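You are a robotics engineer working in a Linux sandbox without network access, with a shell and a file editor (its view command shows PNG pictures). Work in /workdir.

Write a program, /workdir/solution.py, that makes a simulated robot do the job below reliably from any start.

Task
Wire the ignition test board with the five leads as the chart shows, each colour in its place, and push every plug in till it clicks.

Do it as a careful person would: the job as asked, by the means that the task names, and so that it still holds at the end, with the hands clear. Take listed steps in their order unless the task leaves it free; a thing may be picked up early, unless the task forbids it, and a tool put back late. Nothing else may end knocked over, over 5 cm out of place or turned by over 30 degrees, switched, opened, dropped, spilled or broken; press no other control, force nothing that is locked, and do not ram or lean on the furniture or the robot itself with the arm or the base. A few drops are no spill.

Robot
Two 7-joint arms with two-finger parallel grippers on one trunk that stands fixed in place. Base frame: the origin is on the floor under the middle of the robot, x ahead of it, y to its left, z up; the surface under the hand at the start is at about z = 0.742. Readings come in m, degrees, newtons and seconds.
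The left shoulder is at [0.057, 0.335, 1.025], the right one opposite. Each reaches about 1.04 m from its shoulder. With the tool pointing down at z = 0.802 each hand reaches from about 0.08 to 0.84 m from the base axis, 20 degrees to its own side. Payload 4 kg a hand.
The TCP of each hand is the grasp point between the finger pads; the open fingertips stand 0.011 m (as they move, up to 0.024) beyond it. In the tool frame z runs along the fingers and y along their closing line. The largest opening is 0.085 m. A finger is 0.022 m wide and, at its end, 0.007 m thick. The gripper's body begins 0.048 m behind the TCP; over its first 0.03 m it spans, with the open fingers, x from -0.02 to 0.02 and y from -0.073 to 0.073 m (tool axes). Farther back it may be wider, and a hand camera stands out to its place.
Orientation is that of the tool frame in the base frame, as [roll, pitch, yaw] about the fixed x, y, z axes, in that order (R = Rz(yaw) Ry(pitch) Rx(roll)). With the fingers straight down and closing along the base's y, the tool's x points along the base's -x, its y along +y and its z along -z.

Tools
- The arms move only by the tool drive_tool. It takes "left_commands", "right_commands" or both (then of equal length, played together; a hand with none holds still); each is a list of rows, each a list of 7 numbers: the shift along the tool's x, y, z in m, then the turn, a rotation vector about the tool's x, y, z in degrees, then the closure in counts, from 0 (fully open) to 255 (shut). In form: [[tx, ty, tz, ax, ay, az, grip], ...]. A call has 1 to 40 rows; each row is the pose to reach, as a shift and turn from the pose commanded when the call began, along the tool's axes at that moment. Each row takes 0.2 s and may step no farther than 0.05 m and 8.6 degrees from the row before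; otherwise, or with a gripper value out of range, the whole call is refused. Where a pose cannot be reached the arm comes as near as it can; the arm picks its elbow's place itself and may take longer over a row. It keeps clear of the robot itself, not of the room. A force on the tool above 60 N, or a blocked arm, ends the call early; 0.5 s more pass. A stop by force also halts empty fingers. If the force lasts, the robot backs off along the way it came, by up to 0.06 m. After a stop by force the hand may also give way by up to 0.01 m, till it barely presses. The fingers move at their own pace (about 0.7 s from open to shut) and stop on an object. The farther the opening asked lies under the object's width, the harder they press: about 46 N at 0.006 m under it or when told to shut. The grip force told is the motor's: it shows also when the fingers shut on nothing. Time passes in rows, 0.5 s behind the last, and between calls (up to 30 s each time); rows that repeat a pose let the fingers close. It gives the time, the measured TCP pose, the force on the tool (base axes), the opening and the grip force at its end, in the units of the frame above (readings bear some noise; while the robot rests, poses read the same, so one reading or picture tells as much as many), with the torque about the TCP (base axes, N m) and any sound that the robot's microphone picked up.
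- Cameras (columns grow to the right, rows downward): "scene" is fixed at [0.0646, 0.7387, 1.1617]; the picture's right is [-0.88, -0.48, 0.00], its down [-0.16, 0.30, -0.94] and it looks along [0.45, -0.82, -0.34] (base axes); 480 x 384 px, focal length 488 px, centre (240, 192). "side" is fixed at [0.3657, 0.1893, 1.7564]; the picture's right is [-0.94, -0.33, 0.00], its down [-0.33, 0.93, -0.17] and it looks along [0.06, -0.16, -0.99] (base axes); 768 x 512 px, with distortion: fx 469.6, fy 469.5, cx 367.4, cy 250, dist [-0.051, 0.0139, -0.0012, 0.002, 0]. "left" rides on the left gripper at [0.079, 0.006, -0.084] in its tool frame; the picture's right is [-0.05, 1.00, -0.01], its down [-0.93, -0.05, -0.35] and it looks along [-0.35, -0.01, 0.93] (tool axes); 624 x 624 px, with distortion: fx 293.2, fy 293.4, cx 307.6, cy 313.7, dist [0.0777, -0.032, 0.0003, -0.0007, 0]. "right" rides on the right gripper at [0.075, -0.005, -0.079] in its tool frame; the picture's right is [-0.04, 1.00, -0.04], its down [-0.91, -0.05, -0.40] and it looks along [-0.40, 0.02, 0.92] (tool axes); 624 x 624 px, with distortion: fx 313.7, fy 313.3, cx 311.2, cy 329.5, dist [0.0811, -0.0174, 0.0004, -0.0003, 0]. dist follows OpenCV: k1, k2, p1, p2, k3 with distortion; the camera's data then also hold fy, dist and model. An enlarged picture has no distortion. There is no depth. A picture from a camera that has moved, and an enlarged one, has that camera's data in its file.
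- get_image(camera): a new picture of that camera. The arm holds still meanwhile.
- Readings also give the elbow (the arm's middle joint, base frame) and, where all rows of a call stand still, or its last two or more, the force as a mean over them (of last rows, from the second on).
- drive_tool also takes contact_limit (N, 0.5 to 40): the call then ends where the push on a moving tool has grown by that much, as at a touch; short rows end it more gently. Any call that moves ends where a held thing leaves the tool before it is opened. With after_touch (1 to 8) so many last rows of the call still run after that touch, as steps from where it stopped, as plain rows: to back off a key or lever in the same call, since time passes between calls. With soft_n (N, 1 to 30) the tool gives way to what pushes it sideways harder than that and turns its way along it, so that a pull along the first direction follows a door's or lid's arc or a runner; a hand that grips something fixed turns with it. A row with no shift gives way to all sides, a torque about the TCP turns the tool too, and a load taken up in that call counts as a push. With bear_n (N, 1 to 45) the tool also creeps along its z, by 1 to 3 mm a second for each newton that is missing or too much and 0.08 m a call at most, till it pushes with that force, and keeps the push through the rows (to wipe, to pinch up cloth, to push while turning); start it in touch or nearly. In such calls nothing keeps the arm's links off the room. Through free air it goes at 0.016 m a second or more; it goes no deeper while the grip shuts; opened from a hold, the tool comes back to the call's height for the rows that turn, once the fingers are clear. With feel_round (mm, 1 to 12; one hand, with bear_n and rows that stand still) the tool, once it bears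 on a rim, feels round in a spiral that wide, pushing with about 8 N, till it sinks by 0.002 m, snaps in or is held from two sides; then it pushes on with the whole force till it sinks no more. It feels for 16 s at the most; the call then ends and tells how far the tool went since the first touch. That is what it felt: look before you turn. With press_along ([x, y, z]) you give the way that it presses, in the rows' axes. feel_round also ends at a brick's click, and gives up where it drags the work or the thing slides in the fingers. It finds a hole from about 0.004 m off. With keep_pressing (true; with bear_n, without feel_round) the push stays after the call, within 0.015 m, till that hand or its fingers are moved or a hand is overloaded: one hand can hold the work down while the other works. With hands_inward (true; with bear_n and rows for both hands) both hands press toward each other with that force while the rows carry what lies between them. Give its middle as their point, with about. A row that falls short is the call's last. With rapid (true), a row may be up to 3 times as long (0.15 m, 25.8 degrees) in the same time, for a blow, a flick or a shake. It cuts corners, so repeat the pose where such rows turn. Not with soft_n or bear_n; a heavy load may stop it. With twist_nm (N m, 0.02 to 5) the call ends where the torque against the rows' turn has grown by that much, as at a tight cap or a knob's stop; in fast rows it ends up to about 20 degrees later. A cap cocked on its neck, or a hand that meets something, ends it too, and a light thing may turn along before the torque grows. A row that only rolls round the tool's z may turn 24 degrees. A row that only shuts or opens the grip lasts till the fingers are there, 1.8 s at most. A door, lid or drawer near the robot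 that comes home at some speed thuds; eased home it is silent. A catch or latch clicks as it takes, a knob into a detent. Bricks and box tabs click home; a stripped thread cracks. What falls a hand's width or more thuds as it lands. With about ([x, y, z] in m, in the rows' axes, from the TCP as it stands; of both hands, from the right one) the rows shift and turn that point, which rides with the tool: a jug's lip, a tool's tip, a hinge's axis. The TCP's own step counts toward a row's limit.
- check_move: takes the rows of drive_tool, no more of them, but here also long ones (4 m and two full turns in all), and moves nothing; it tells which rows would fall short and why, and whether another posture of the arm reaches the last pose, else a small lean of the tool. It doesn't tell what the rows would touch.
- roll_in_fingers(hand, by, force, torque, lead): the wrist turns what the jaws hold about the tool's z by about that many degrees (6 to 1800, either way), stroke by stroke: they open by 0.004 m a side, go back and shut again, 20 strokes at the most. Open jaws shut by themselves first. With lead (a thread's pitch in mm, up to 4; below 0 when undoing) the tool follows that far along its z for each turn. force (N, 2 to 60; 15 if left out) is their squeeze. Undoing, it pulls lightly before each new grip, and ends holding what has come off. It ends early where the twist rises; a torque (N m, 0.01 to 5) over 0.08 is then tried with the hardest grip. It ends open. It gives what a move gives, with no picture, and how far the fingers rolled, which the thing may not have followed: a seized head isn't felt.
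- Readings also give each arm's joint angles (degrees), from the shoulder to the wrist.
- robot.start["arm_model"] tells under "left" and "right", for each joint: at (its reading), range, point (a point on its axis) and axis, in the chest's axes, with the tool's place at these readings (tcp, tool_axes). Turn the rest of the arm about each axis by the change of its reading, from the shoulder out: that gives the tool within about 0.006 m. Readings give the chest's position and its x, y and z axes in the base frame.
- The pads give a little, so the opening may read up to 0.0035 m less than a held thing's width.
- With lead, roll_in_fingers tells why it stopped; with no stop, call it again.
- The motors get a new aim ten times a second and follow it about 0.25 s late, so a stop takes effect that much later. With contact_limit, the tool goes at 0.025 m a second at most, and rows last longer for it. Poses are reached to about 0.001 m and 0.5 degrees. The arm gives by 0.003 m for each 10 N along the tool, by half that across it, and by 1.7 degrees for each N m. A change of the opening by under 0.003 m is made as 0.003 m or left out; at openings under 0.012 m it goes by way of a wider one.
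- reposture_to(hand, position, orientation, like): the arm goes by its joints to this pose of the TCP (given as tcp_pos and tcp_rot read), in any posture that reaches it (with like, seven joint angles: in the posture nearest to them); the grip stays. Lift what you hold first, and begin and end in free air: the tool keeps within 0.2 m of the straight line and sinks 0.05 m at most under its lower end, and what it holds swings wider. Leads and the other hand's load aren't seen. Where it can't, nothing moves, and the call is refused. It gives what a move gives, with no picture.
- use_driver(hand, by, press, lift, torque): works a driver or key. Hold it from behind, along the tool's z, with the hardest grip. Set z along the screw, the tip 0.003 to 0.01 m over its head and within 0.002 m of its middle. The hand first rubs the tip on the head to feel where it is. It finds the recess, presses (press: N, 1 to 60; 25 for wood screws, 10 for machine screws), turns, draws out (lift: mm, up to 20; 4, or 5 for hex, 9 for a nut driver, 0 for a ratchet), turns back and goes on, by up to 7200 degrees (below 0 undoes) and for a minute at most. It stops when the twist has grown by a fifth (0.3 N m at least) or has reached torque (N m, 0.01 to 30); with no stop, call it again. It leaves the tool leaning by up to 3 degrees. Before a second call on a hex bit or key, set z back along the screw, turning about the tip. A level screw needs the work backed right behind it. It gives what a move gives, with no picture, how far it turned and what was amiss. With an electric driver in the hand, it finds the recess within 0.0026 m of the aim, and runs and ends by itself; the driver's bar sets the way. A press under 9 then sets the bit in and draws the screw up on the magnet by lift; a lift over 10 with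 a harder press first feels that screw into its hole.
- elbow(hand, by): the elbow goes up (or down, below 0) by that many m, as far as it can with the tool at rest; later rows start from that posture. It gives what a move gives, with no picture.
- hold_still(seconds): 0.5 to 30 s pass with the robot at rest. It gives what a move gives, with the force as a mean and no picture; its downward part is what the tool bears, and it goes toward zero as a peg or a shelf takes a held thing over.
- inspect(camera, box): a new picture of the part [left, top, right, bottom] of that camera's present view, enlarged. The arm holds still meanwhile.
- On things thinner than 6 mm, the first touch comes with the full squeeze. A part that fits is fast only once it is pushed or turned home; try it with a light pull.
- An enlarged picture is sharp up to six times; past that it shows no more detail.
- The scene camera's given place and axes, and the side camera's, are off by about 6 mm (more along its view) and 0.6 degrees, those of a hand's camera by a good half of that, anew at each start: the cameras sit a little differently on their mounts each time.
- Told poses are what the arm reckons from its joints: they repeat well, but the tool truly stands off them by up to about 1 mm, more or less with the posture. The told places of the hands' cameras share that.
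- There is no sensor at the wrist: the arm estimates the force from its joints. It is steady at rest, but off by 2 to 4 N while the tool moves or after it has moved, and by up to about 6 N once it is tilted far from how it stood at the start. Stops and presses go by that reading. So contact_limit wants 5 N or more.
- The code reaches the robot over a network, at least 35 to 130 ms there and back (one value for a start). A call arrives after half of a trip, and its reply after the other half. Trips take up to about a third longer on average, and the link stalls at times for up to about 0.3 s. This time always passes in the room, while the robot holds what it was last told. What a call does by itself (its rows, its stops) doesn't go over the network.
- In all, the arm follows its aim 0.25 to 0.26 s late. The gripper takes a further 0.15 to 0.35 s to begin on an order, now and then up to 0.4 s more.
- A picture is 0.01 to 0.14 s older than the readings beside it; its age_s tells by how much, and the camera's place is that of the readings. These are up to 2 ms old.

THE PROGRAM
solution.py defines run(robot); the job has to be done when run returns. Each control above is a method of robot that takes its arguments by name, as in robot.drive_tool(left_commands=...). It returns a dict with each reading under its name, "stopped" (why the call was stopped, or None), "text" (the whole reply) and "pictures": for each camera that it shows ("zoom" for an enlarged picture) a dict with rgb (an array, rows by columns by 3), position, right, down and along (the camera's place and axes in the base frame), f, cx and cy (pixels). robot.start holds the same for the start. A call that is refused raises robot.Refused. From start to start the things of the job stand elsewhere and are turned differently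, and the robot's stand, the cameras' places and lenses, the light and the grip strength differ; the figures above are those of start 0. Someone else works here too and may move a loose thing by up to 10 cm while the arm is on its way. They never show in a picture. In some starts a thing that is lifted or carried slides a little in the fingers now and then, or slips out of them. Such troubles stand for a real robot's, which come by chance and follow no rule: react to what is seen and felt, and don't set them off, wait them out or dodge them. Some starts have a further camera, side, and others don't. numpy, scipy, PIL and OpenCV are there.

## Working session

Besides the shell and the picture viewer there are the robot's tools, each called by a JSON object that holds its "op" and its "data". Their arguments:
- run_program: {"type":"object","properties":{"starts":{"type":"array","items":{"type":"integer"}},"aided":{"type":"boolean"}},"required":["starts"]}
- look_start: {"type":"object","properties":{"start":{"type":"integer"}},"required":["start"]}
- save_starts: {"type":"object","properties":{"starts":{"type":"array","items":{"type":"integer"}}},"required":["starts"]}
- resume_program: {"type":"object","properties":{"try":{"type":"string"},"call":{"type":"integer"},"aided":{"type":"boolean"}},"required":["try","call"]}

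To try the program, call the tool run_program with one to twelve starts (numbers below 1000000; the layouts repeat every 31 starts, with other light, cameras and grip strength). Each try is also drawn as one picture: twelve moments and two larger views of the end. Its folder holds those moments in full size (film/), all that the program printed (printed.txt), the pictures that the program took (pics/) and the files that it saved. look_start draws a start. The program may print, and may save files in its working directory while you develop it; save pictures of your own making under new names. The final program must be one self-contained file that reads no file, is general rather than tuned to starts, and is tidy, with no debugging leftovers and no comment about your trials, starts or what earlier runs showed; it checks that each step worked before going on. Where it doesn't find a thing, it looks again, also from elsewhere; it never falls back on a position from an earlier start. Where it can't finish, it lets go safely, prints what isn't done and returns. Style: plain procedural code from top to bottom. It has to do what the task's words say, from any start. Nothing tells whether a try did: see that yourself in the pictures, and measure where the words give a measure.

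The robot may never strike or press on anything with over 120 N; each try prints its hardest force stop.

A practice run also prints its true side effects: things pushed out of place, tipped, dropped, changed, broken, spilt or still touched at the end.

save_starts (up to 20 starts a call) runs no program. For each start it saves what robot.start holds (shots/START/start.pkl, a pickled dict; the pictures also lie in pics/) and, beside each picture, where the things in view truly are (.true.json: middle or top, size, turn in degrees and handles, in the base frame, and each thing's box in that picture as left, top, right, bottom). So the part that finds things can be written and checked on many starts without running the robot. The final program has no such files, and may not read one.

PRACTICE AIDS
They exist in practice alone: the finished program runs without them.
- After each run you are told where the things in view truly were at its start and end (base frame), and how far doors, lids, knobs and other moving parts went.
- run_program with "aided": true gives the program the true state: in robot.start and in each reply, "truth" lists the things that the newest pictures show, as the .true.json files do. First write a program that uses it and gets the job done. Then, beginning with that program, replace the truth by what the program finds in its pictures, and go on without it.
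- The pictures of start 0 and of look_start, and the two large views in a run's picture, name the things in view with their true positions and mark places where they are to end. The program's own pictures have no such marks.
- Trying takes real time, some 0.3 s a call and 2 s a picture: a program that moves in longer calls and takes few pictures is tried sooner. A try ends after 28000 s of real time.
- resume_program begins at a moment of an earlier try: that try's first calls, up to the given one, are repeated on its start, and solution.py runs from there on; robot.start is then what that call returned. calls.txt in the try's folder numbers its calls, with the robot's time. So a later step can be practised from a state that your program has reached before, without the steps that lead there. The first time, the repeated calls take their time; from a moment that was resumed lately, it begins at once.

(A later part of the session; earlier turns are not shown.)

View /workdir/v/a.png

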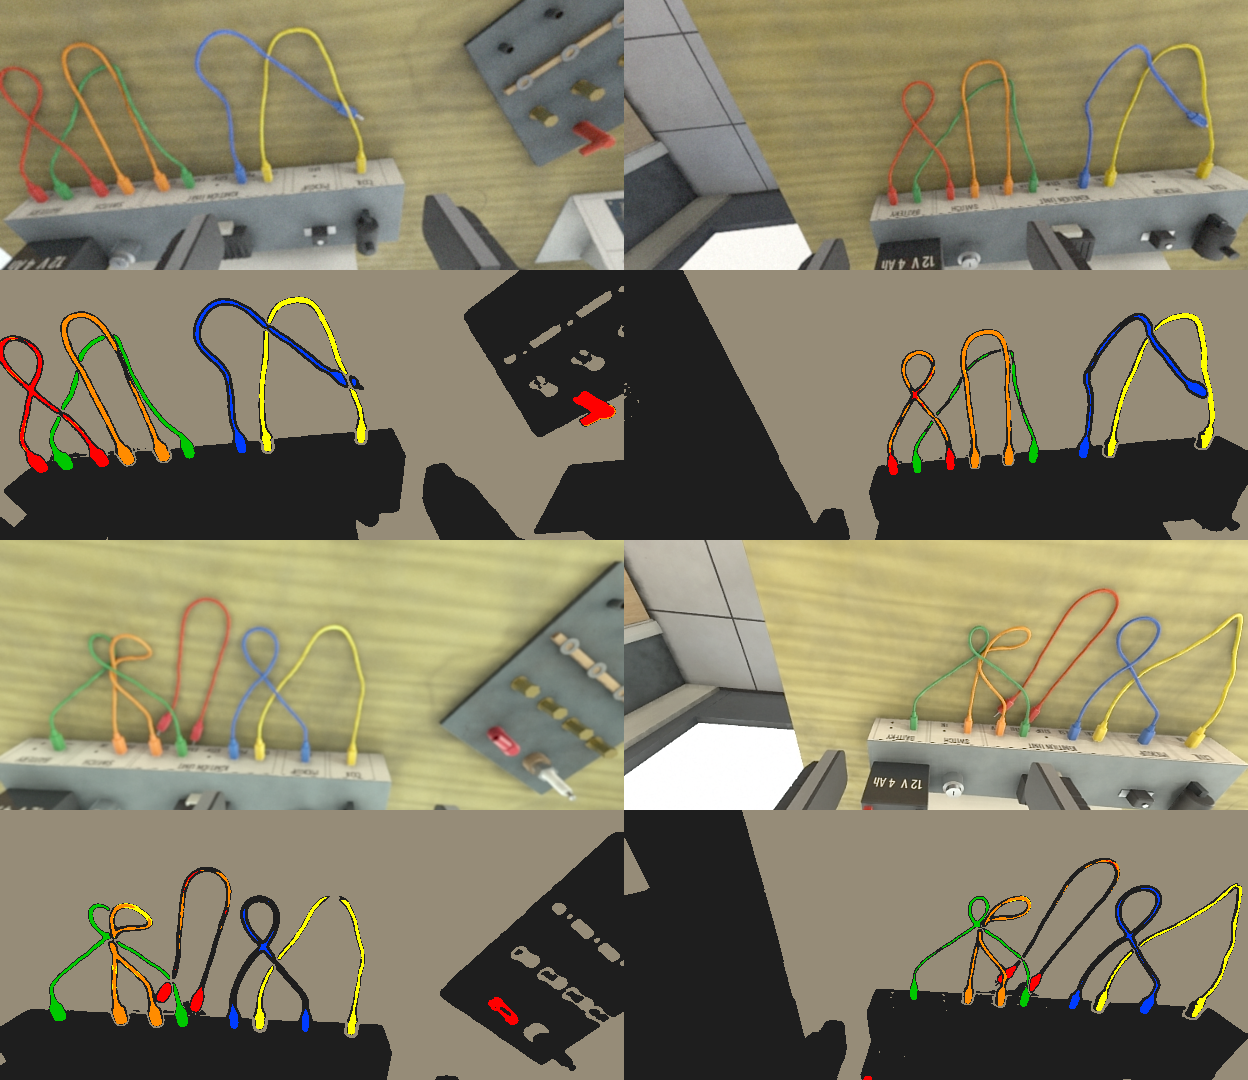

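```bash
cd /workdir && wc -l src/*.py && cat src/00_head.py src/10_motion.py src/20_camera.py
```

```text
   47 src/00_head.py
  192 src/10_motion.py
  139 src/20_camera.py
  193 src/30_board.py
  383 src/40_leads.py
  413 src/50_grip.py
  303 src/60_insert.py
  181 src/90_main.py
 1851 total
"""Wire the ignition test board as its chart shows.

The hand cameras find the row of sockets, are calibrated on it and read the chart. Each plug
is then measured from several sides, gripped across its body, lined up with its socket and
pushed in, step by step, till it clicks. Plugs that can't be gripped are first drawn clear.
"""
import itertools

import cv2
import numpy as np
from scipy import ndimage
from scipy.optimize import least_squares
from scipy.spatial import cKDTree
from scipy.spatial.transform import Rotation

SIDES = {"left": 1.0, "right": -1.0}
OTHER = {"left": "right", "right": "left"}
UP = np.array([0.0, 0.0, 1.0])
HUES = {"red": 2.0, "orange": 25.0, "yellow": 49.0, "green": 124.0, "blue": 221.0}
COLOURS = list(HUES)

# Shapes in metres at nominal size; the true size follows from the sockets' spacing.
SOCKETS = np.array([260, 190, 120, 80, 40, 0, -40, -95, -135, -190, -230]) / 1000
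SOCKET_HEIGHT = 0.030
BODY_HALF, BODY_RADIUS, BODY_ROUND = 0.013, 0.006, 0.002
PIN_LENGTH, PIN_RADIUS = 0.015, 0.0018
PAST_RIM = 0.0045
TAIL_LENGTH, TAIL_RADII = 0.010, (0.0042, 0.003)
CORD_RADIUS, HANGING_LENGTH = 0.0018, 0.435
ROUGH_TABLE_Z = 0.742
# The case and the five parts on it, in the board's frame: (from, to).
BOARD_BOXES = np.array([[[0, -265, -900], [120, 316, 66]], [[46, -264, -900], [112, -156, 160]],
                        [[60, -135, -900], [100, -95, 100]], [[42, -3, -900], [107, 83, 93]],
                        [[68, 163, -900], [92, 217, 93]], [[41, 240, -900], [100, 283, 118]]]) / 1000
CASE, UNIT = 0, 3
CHART_FOOT = 0.14

# The robot.
FINGERTIP, PAD_HALF, PAD_THICK = 0.024, 0.011, 0.007
UPPER_ARM, FOREARM, WRIST_TO_TCP = 0.42, 0.302, 0.31
WRIST_REACH = UPPER_ARM + FOREARM
ARM_STIFFNESS, HOLD_SLOPE = 1800, 55
PAD_EDGES = np.array([[[11, 44.22, -25], [11, 44.22, 3]], [[11, 49.26, -25], [11, 49.26, 3]],
                      [[11, 42.65, -25], [11, 42.65, 3]], [[-11, 42.65, -25], [-11, 42.65, 3]],
                      [[11, 45, -26.6], [11, 48.5, -26.6]], [[10, 42.65, -26.6], [-10, 42.65, -26.6]],
                      [[3, 42.65, 10.86], [-3, 42.65, 10.86]]]) / 1000
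POSTURE = [-35, 30, -55, 100, -145, -60, -40]


# ---------------------------------------------------------------- moving

def heading(yaw, pitch=0.0):
    yaw, pitch = np.radians(yaw), np.radians(pitch)
    return np.array([np.cos(yaw) * np.cos(pitch), np.sin(yaw) * np.cos(pitch), np.sin(pitch)])


def wrap(angle):
    return (angle + 180.0) % 360.0 - 180.0


def yaw_of(direction):
    return np.degrees(np.arctan2(direction[1], direction[0]))


def frame(yaw, pitch=0.0, roll=0.0):
    """Axes with x along the heading (pitch raises it), y to its left and z up."""
    return Rotation.from_euler("ZYX", [yaw, -pitch, roll], degrees=True).as_matrix()


def tool_axes(yaw, tilt):
    """Fingers down and closing across the heading; the hand leans back by tilt."""
    return frame(yaw, tilt) @ np.diag([-1.0, 1.0, -1.0])


def axes_between(first, second, part):
    """The tool's axes part of the way, turning by way of straight ahead rather than the shortest way."""
    angles = np.array([[yaw_of(-axes[:, 0]), np.degrees(np.arcsin(-axes[2, 0]))] for axes in (first, second)])
    return tool_axes(*(angles[0] + part * (angles[1] - angles[0])))


def turn_between(first, second):
    return Rotation.from_matrix(first.T @ second).as_rotvec(degrees=True)


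def pose_of(job, hand):
    reading = job["reading"]
    axes = Rotation.from_euler("xyz", reading[hand + "_tcp_rot"], degrees=True).as_matrix()
    return np.array(reading[hand + "_tcp_pos"], float), axes


def force_of(job, hand):
    return np.array(job["reading"][hand + "_contact_force"], float)


def row_to(origin, pose, grip):
    shift = origin[1].T @ (pose[0] - origin[0])
    return [*shift.tolist(), *turn_between(origin[1], pose[1]).tolist(), grip]


def drive(job, hand, poses, step=0.04, **options):
    """Go through the poses on straight lines. False if the arm was stopped."""
    path = [job["aim"][hand]]
    for point, axes in poses:
        begin, begin_axes = path[-1]
        turn = turn_between(begin_axes, axes)
        count = int(np.ceil(max(np.linalg.norm(point - begin) / step, np.linalg.norm(turn) / 8, 1)))
        for part in np.arange(1, count + 1) / count:
            turned = Rotation.from_rotvec(turn * part, degrees=True).as_matrix()
            path.append((begin + (point - begin) * part, begin_axes @ turned))
    for first in range(1, len(path), 40):
        piece = path[first:first + 40]
        rows = [row_to(job["aim"][hand], pose, job["grip"][hand]) for pose in piece]
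        job["reading"] = job["robot"].drive_tool(**{hand + "_commands": rows}, **options)
        job["heard"] += str(job["reading"].get("heard", ""))
        if job["reading"]["stopped"]:
            job["aim"][hand] = pose_of(job, hand)
            return False
        job["aim"][hand] = piece[-1]
    return True


def is_at(job, hand, pose):
    point, axes = pose_of(job, hand)
    return (np.linalg.norm(point - pose[0]) < 0.004
            and np.linalg.norm(turn_between(axes, pose[1])) < 1.5)


def move(job, hand, poses, step=0.04, **options):
    """A drive through free air. False if the hand didn't arrive."""
    for way in (poses, poses[-1:]):
        if not drive(job, hand, way, step, **options):
            return False
        if is_at(job, hand, poses[-1]):
            return True
        job["aim"][hand] = pose_of(job, hand)
    return False


def trim(job, hand, point, offset, within):
    """Correct the hand's place till the tool's point at offset stands at point."""
    for _ in range(3):
        tcp, axes = pose_of(job, hand)
        error = point - tcp - axes @ offset
        if np.linalg.norm(error) < within:
            return
        drive(job, hand, [(job["aim"][hand][0] + 0.8 * error, job["aim"][hand][1])])


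def closure(opening):
    return int(np.clip(np.interp(opening, [0, 0.0215, 0.0353, 0.085], [255, 190, 150, 0]), 0, 255))


def set_opening(job, hand, opening):
    job["grip"][hand] = closure(opening)
    drive(job, hand, [job["aim"][hand]] * 2)
    return job["reading"][hand + "_width"]


def stretch(job, hand, pose):
    """How far the wrist is from the shoulder."""
    return np.linalg.norm(pose[0] - WRIST_TO_TCP * pose[1][:, 2] - job["shoulder"][hand])


def can_follow(job, hand, poses):
    rows = [row_to(job["aim"][hand], pose, job["grip"][hand]) for pose in poses]
    try:
        return "fall short" not in job["robot"].check_move(**{hand + "_commands": rows})["text"]
    except job["robot"].Refused:
        return False


def rest_pose(hand):
    return np.array([0.44, 0.42 * SIDES[hand], ROUGH_TABLE_Z + 0.28]), tool_axes(0, 0)


def reset_posture(job, hand):
    """Take the posture with the wrist turned over, which lets the hand turn far both ways."""
    for x, y, z in ((0.44, 0.36, 0.30), (0.38, 0.30, 0.34), (0.48, 0.25, 0.34)):
        try:
            job["reading"] = job["robot"].reposture_to(
                hand=hand, position=[x, y * SIDES[hand], ROUGH_TABLE_Z + z],
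                orientation=[180, 0, 180], like=POSTURE)
        except job["robot"].Refused:
            continue
        job["aim"][hand] = pose_of(job, hand)
        return True
    return False


def is_cramped(job, hand):
    joints = job["reading"][hand + "_joint angles"]
    return joints[1] < 3 or not -140 < joints[2] < 30 or joints[5] > 0


def within_reach(job, hand, pose):
    """The pose, drawn toward the shoulder as far as the arm's length asks."""
    point, axes = pose
    while stretch(job, hand, (point, axes)) > WRIST_REACH - 0.005:
        point = point - 0.002 * heading(yaw_of(point - job["shoulder"][hand]))
    return point, axes


def unfolded(job, hand, tip, axes):
    """A pose for the fingertips, leaning back less where the arm would have to fold over its shoulder."""
    elbow = job["shoulder"][hand] + UPPER_ARM * UP
    while axes[2, 0] < 0.1 and np.linalg.norm(tip - (FINGERTIP + WRIST_TO_TCP) * axes[:, 2] - elbow) < FOREARM:
        axes = axes @ Rotation.from_euler("y", 2, degrees=True).as_matrix()
    return within_reach(job, hand, (tip - FINGERTIP * axes[:, 2], axes))


def raised(job, hand, pose, height):
    return within_reach(job, hand, (np.maximum(pose[0], [-9, -9, height]), pose[1]))


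def travel(job, hand, pose):
    """Bring the empty hand to a pose, over all that stands on the table."""
    clear = ROUGH_TABLE_Z + 0.215
    if stretch(job, hand, pose) > WRIST_REACH:
        return False
    for again in (True, False):
        way = [raised(job, hand, job["aim"][hand], clear), raised(job, hand, pose, clear), pose]
        yaws = [yaw_of(-axes[:, 0]) for _, axes in way[:2]]
        if abs(yaws[0] - yaws[1]) > 120:
            way.insert(1, ((way[0][0] + way[1][0]) / 2, tool_axes(np.mean(yaws), 0)))
        if not is_cramped(job, hand) and can_follow(job, hand, way) and move(job, hand, way):
            return True
        if again:
            move(job, hand, [raised(job, hand, job["aim"][hand], clear + 0.05)])
            reset_posture(job, hand)
    log('travel failed', hand, pose[0])  #DEV
    return False


def rest(job, hand):
    if not is_at(job, hand, rest_pose(hand)):
        travel(job, hand, rest_pose(hand))
        if job["reading"][hand + "_joint angles"][2] < -95:
            reset_posture(job, hand)
            move(job, hand, [rest_pose(hand)])


# ---------------------------------------------------------------- pictures

def place_camera(view, correction):
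    """Set the view's pose from the told one and the correction of the camera's mount."""
    position, axes = view["told"]
    view["position"] = position + correction[:3] @ axes
    view["axes"] = Rotation.from_rotvec(correction[3:6]).as_matrix() @ axes


def look(job, hand, box=None):
    """A picture of a hand's camera, or an enlarged part of it."""
    if box is None:
        picture = job["robot"].get_image(camera=hand)["pictures"][hand]
    else:
        picture = job["robot"].inspect(camera=hand, box=[int(v) for v in box])["pictures"]["zoom"]
    return as_view(job, hand, picture)


def as_view(job, hand, picture):
    left, _, right = np.linalg.svd(np.array([picture["right"], picture["down"], picture["along"]]))
    view = {"hand": hand, "rgb": np.asarray(picture["rgb"]),
            "told": (np.array(picture["position"], float), left @ right),
            "focal": np.array([picture["f"], picture.get("fy", picture["f"])]),
            "centre": np.array([picture["cx"], picture["cy"]]) - 0.5,
            "dist": np.array(picture.get("dist", np.zeros(5)), float)}
    place_camera(view, job["correction"][hand])
    view["tool"] = pose_of(job, hand)
    view["opening"] = job["reading"][hand + "_width"]
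    return view


def project(view, points):
    local = (np.asarray(points) - view["position"]) @ view["axes"].T
    depth = np.maximum(local[..., 2], 1e-4)
    x, y = local[..., 0] / depth, local[..., 1] / depth
    k1, k2, p1, p2 = view["dist"][:4]
    r2 = np.minimum(x * x + y * y, 2.5)
    grow = 1 + k1 * r2 + k2 * r2 * r2
    bent = np.stack([x * grow + 2 * p1 * x * y + p2 * (r2 + 2 * x * x),
                     y * grow + 2 * p2 * x * y + p1 * (r2 + 2 * y * y)], -1)
    return bent * view["focal"] + view["centre"]


def on_plane(view, pixels, point, normal):
    """Where the pixels' rays meet a plane."""
    flat = (np.reshape(pixels, (-1, 1, 2)) - view["centre"]) / view["focal"]
    if len(flat):
        flat = cv2.undistortPoints(flat, np.eye(3), view["dist"])
    rays = np.c_[flat.reshape(-1, 2), np.ones(len(flat))] @ view["axes"]
    return view["position"] + rays * ((point - view["position"]) @ normal / (rays @ normal))[:, None]


def pixels_per_metre(view, point):
    return view["focal"][0] / max((point - view["position"]) @ view["axes"][2], 0.02)


def look_at(job, hand, point, radius):
    """An enlarged picture of what lies within radius of a point."""
    view = dict(job["camera"][hand])
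    tcp, axes = pose_of(job, hand)
    view["told"] = tcp + axes @ view["mount"][0], view["mount"][1] @ axes.T
    place_camera(view, job["correction"][hand])
    size = min(view["rgb"].shape[:2])
    half = int(np.clip(radius * pixels_per_metre(view, point), size / 12, size / 2))
    middle = np.clip(project(view, point), half, size - half).astype(int)
    return look(job, hand, [*(middle - half), *(middle + half)])


def pick_pixels(image, pixels, outside):
    """The image's values at the nearest pixels."""
    x, y = np.moveaxis(np.rint(np.clip(pixels, -5, 5000)).astype(int), -1, 0)
    inside = (x >= 0) & (y >= 0) & (x < image.shape[1]) & (y < image.shape[0])
    return np.where(inside, image[y * inside, x * inside], outside)


def disc(size):
    return cv2.getStructuringElement(cv2.MORPH_ELLIPSE, (int(size) | 1,) * 2)


def nearest_colour(hue):
    return np.argmin([np.abs(wrap(hue - middle)) for middle in HUES.values()], axis=0)


def sample(image, pixels):
    return cv2.remap(image, pixels.astype(np.float32), None, cv2.INTER_CUBIC, borderMode=cv2.BORDER_REPLICATE)


def pad_edges(view, side):
    """Points along the edges of an open finger's pad, and the way across each in the picture."""
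    tcp, axes = view["tool"]
    points = tcp + np.linspace(PAD_EDGES[:, 0], PAD_EDGES[:, 1], 12, axis=1) * [1, side, 1] @ axes.T
    along = np.gradient(project(view, points), axis=1)
    return points, along[..., ::-1] * [1, -1] / np.linalg.norm(along, axis=-1, keepdims=True)


def calibrate(job, hand):
    """Find how the camera truly sits on the hand, by the pads of the open fingers."""
    tcp, axes = pose_of(job, hand)
    job["correction"][hand] = np.zeros(6)
    views = {side: look_at(job, hand, tcp + axes @ [0.004, side * 0.046, -0.008], 0.032) for side in (-1, 1)}
    shifts = np.mgrid[-11:11.1:0.4, -11:11.1:0.4, -15:15.1:1.0].reshape(3, -1).T / 1000
    scores = np.zeros(len(shifts))
    for side, view in views.items():
        view["smooth"] = cv2.GaussianBlur(view["rgb"].astype(np.float32), (0, 0), 1.0) + 8
        down, right = np.gradient(np.log(view["smooth"]), axis=(0, 1))
        for points, across in zip(*pad_edges(view, side)):
            edge = np.tanh(np.abs(right * across[0, 0] + down * across[0, 1]).max(2) / 0.04)
            edge = cv2.GaussianBlur(edge, (0, 0), 2.5)
            for point in points[1::3]:
                scores += pick_pixels(edge, project(view, point - shifts @ view["axes"]), 0.1)
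    spread = np.repeat([0.004, 0.007], 3)
    correction = np.r_[shifts[scores.argmax()], 0, 0, 0]
    for span in (7, 6, 4, 3):
        found = []
        steps = np.arange(-span - 1, span + 1.01, 0.1)
        for side, view in views.items():
            place_camera(view, correction)
            points, across = (part.reshape(-1, part.shape[-1]) for part in pad_edges(view, side))
            pixels = project(view, points)
            profile = sample(view["smooth"], pixels[:, None] + steps[:, None] * across[:, None])
            change = np.linalg.norm(profile[:, 20:] - profile[:, :-20], axis=-1) / profile.mean((1, 2))[:, None]
            offset = steps[10:-10][change.argmax(1)]
            good = (change.max(1) > 0.06) & (np.abs(offset) < span - 0.05)
            found.append((view, points[good], (pixels + offset[:, None] * across)[good], across[good]))

        def errors(values):
            misses = []
            for view, points, pixels, across in found:
                place_camera(view, values * spread)
                misses.append(((project(view, points) - pixels) * across).sum(1) * 5 / span)
            return np.concatenate([values, *misses])

        fit = least_squares(errors, correction / spread, loss="cauchy")
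        correction = fit.x * spread
    job["correction"][hand] = correction
    log('calibrated', hand, correction * 1000, (np.abs(fit.fun[6:]) < 1).sum())  #DEV
    return (np.abs(fit.fun[6:]) < 1).sum() > 110
```

```bash
cd /workdir && cat src/30_board.py
```

```text
# ---------------------------------------------------------------- the board and its chart
# A board is [x, y, z, yaw, size]: the foot of its middle socket, and the way plugs go in.

def from_board(board, local):
    """Base frame point of (into the board, to the left, up from the table)."""
    return board[:3] + np.asarray(local, float) @ frame(board[3]).T


def to_board(board, points):
    return (np.asarray(points) - board[:3]) @ frame(board[3])


def socket_points(board):
    return from_board(board, board[4] * np.array([[0, along, SOCKET_HEIGHT] for along in SOCKETS]))


def find_holes(view):
    """Pixels of small dark ovals that stand alone on a plain, pale ground."""
    grey = cv2.GaussianBlur(view["rgb"].astype(np.float32).mean(2), (0, 0), 0.7)
    ground = cv2.morphologyEx(grey, cv2.MORPH_CLOSE, np.ones((61, 61), np.uint8))
    count, labels, stats, centres = cv2.connectedComponentsWithStats(
        (grey < 0.55 * ground).astype(np.uint8))
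    circle = np.array([heading(a)[:2] for a in range(0, 360, 12)])
    holes = []
    for label in range(1, count):
        x, y, wide, high, area = stats[label]
        if area < 6 or max(wide, high) > 58 or area < 0.5 * wide * high:
            continue
        rows, columns = np.nonzero(labels[y:y + high, x:x + wide] == label)
        spread, axes = np.linalg.eigh(np.cov(columns, rows) + np.eye(2) / 12)
        radii = 2 * np.sqrt(spread)
        if radii[1] > 2.6 * radii[0] or area < 0.8 * np.pi * radii.prod():
            continue
        ring = np.vstack([centres[label] + circle * (radii * k + 2) @ axes.T for k in (1.4, 1.8)])
        around = pick_pixels(grey, ring, 0)
        pale = np.median(around)
        if around.min() < 0.8 * pale or pale < 0.7 * ground[y, x]:
            continue
        patch = np.s_[max(y - 2, 0):y + high + 2, max(x - 2, 0):x + wide + 2]
        weight = np.clip((0.75 - grey[patch] / pale) / 0.35, 0, 1)
        if weight.max() > 0.5:
            row, column = ndimage.center_of_mass(weight)
            holes.append([column + patch[1].start, row + patch[0].start])
    return np.reshape(holes, (-1, 2))


def match_row(views, height, sockets, sizes):
    """Find the spacing of these sockets among the holes seen from one place, taken at a given height."""
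    found = [(view, pixel) for view in views for pixel in find_holes(view)]
    least = max(0.6 * len(sockets), min(len(sockets), 4) - 0.6)
    if len(found) < least:
        return None
    spots = np.array([on_plane(view, pixel, height * UP, UP)[0, :2] for view, pixel in found])
    tree, best = cKDTree(spots), (least, None)
    for first, second in zip(sockets, sockets[len(sockets) // 2:]):
        steps = (spots[:, None] - spots[None]) / (SOCKETS[first] - SOCKETS[second])
        size = np.linalg.norm(steps, axis=2)
        for i, j in zip(*np.nonzero((size > sizes[0]) & (size < sizes[1]) & (steps[..., 1] > 0.5 * size))):
            middle = spots[j] - SOCKETS[second] * steps[i, j]
            miss = tree.query(middle + SOCKETS[sockets, None] * steps[i, j])[0]
            score = np.clip(1 - (miss / 0.006) ** 2, 0, 1).sum()
            if score > best[0]:
                best = score, np.r_[middle, height - SOCKET_HEIGHT * size[i, j], yaw_of(steps[i, j]) - 90, size[i, j]]
    return best[1]


def match_holes(view, board, within):
    """The (view, pixel, socket) of each hole that lies where the board has a socket."""
    holes = find_holes(view)
    if not len(holes):
        return []
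    spots = on_plane(view, holes, board[:3], heading(board[3]))
    miss, nearest = cKDTree(spots).query(socket_points(board))
    return [(view, holes[nearest[k]], k) for k in np.nonzero(miss < within)[0]]


def hole_errors(board, sightings):
    """By how many millimetres each sighting misses its socket."""
    points = socket_points(board)
    return np.concatenate([(project(view, points[k]) - pixel) * 1000 / pixels_per_metre(view, points[k])
                           for view, pixel, k in sightings])


def fit_board(board, sightings, spread):
    """The board that fits the sightings; spread is how far each of its numbers may be off."""
    fit = least_squares(lambda change: np.r_[hole_errors(board + change * spread, sightings) / 0.15, change],
                        np.zeros(5), loss="soft_l1", f_scale=3)
    return board + fit.x * spread


def survey(job):
    """Look for the row of free sockets from one place after another. Yields (board, views)."""
    free = [socket for socket in range(len(SOCKETS)) if socket not in job["seated"]]
    height, sizes = ROUGH_TABLE_Z + SOCKET_HEIGHT, (0.75, 1.3)
    if "board" in job:
        height, sizes = socket_points(job["board"])[0, 2], job["board"][4] * np.array([0.98, 1.02])
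    for x, y, z, yaw in ((0.38, 0.06, 0.22, 0), (0.46, -0.08, 0.24, 0), (0.46, 0.25, 0.24, 0),
                         (0.40, 0.10, 0.28, -20)):
        for hand, side in SIDES.items():
            rest(job, OTHER[hand])
            job["grip"][hand] = 0
            if travel(job, hand, (np.array([x, y * side, ROUGH_TABLE_Z + z]), tool_axes(yaw * side, 28))):
                views = [look(job, hand, [left, 190, left + 240, 430]) for left in (0, 192, 384)]
                board = match_row(views, height, free, sizes)
                if board is not None:
                    yield board, views


def measure_board(job, board, views):
    """Measure a roughly known board by seeing its sockets from many sides. False if they don't fit."""
    spread = np.array([0.03, 0.03, 0.01, 3, 0.05])
    if "board" in job:
        board, spread[[2, 4]] = np.r_[board[:2], job["table"], board[3], job["board"][4]], 0
    sightings = [seen for view in views for seen in match_holes(view, board, 0.008)]
    for hand in sorted(SIDES, key=lambda hand: is_at(job, hand, rest_pose(hand))):
        rest(job, OTHER[hand])
        job["grip"][hand] = 0
        arrived = False
        for tilt, back, left, height in ((15, 0.12, 0.06, 0.16), (-5, 0.04, 0.12, 0.16), (15, 0.09, 0.19, 0.09)):
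            left = 0.015 + left * SIDES[hand]
            pose = within_reach(job, hand, (from_board(board, [-back, left, height]), tool_axes(board[3], tilt)))
            arrived = move(job, hand, [pose]) if arrived else travel(job, hand, pose)
            views.append(look_at(job, hand, from_board(board, [0, left, SOCKET_HEIGHT]), 0.11))
            sightings += match_holes(views[-1], board, 0.014)
            board = fit_board(board, sightings, spread) if sightings else board
    sightings = [seen for view in views for seen in match_holes(view, board, 0.004) if seen[2] not in job["seated"]]
    if (len({id(view) for view, _, _ in sightings}) < (2 if "board" in job else 4)
            or len({socket for _, _, socket in sightings}) < 0.65 * (len(SOCKETS) - len(job["seated"]))):
        return False
    board = fit_board(board, sightings, spread)
    log('board', board, 'err', hole_errors(board, sightings).std(), len(sightings))  #DEV
    if hole_errors(board, sightings).std() > 1.2:
        return False
    job["board"], job["table"] = board, board[2]
    return True


def find_board(job):
    """Look for the board where it last stood, then all over the table."""
    job["board_in_doubt"] = False
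    if "board" in job and measure_board(job, job["board"], []):
        return True
    return any(measure_board(job, board, views) for board, views in survey(job))


def chart_dots(view):
    """The chart's row of terminals in a picture, as pixels from the board's left to its right."""
    bright = cv2.GaussianBlur(view["rgb"].max(2).astype(np.float32), (0, 0), 0.7)
    paper = cv2.morphologyEx(bright, cv2.MORPH_CLOSE, np.ones((41, 41), np.uint8))
    dark = cv2.morphologyEx((bright < 0.42 * paper).astype(np.uint8), cv2.MORPH_OPEN, disc(7))
    _, _, stats, dots = cv2.connectedComponentsWithStats(dark)
    wide, high, area = stats[:, 2:].T
    keep = (area > 0.6 * wide * high) & (np.maximum(wide, high) < np.minimum(1.7 * np.minimum(wide, high), 35))
    dots, area = dots[keep], area[keep]
    for i in range(len(dots)):
        for j in np.nonzero(dots[:, 0] > dots[i, 0] + 150)[0]:
            along = (dots[j] - dots[i]) / np.linalg.norm(dots[j] - dots[i])
            in_row = np.abs((dots - dots[i]) @ [-along[1], along[0]]) < 3
            in_row &= np.abs(np.log(area / np.sqrt(area[i] * area[j]))) < 0.6
            if in_row.sum() == len(SOCKETS):
                return dots[in_row][np.argsort(-dots[in_row, 0])], np.sqrt(area[in_row].mean() / np.pi)
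    return None, 0


def read_chart(job):
    """The two sockets of each colour, from the lines that leave the chart's terminals."""
    board = job["board_at_chart"] = job["board"]
    hand = "left" if board[1] > 0 else "right"
    rest(job, OTHER[hand])
    for back, left, radius in ((0.02, 0.04, 0.24), (0.05, 0.0, 0.32), (0.0, 0.09, 0.27)):
        pose = from_board(board, [-back, left, 0.31]), tool_axes(board[3], 40)
        if not travel(job, hand, within_reach(job, hand, pose)):
            continue
        view = look_at(job, hand, from_board(board, [0.23, left, 0.16]), radius)
        dots, size = chart_dots(view)
        if dots is None:
            continue
        along = (dots[0] - dots[-1]) / np.linalg.norm(dots[0] - dots[-1])
        below = np.array([along[1], -along[0]])
        patch = np.array([a * along + b * below for a in np.linspace(-1.6, 1.6, 25) for b in (1.8, 2.3, 2.8)])
        ends = {colour: [] for colour in COLOURS}
        for socket, dot in enumerate(dots):
            rgb = np.stack([pick_pixels(view["rgb"][..., k], dot + size * patch, 0) for k in range(3)], -1)
            paper = np.median(rgb[np.argsort(rgb.min(1))[-20:]], axis=0) + 1
            hue, saturation, value = cv2.cvtColor((rgb / paper).astype(np.float32)[None], cv2.COLOR_RGB2HSV)[0].T
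            line = (saturation > 0.45) & (value > 0.35)
            if line.sum() >= 6:
                ends[COLOURS[np.bincount(nearest_colour(hue[line])).argmax()]].append(socket)
        if all(len(sockets) == 2 for sockets in ends.values()):
            return ends
    return None
```

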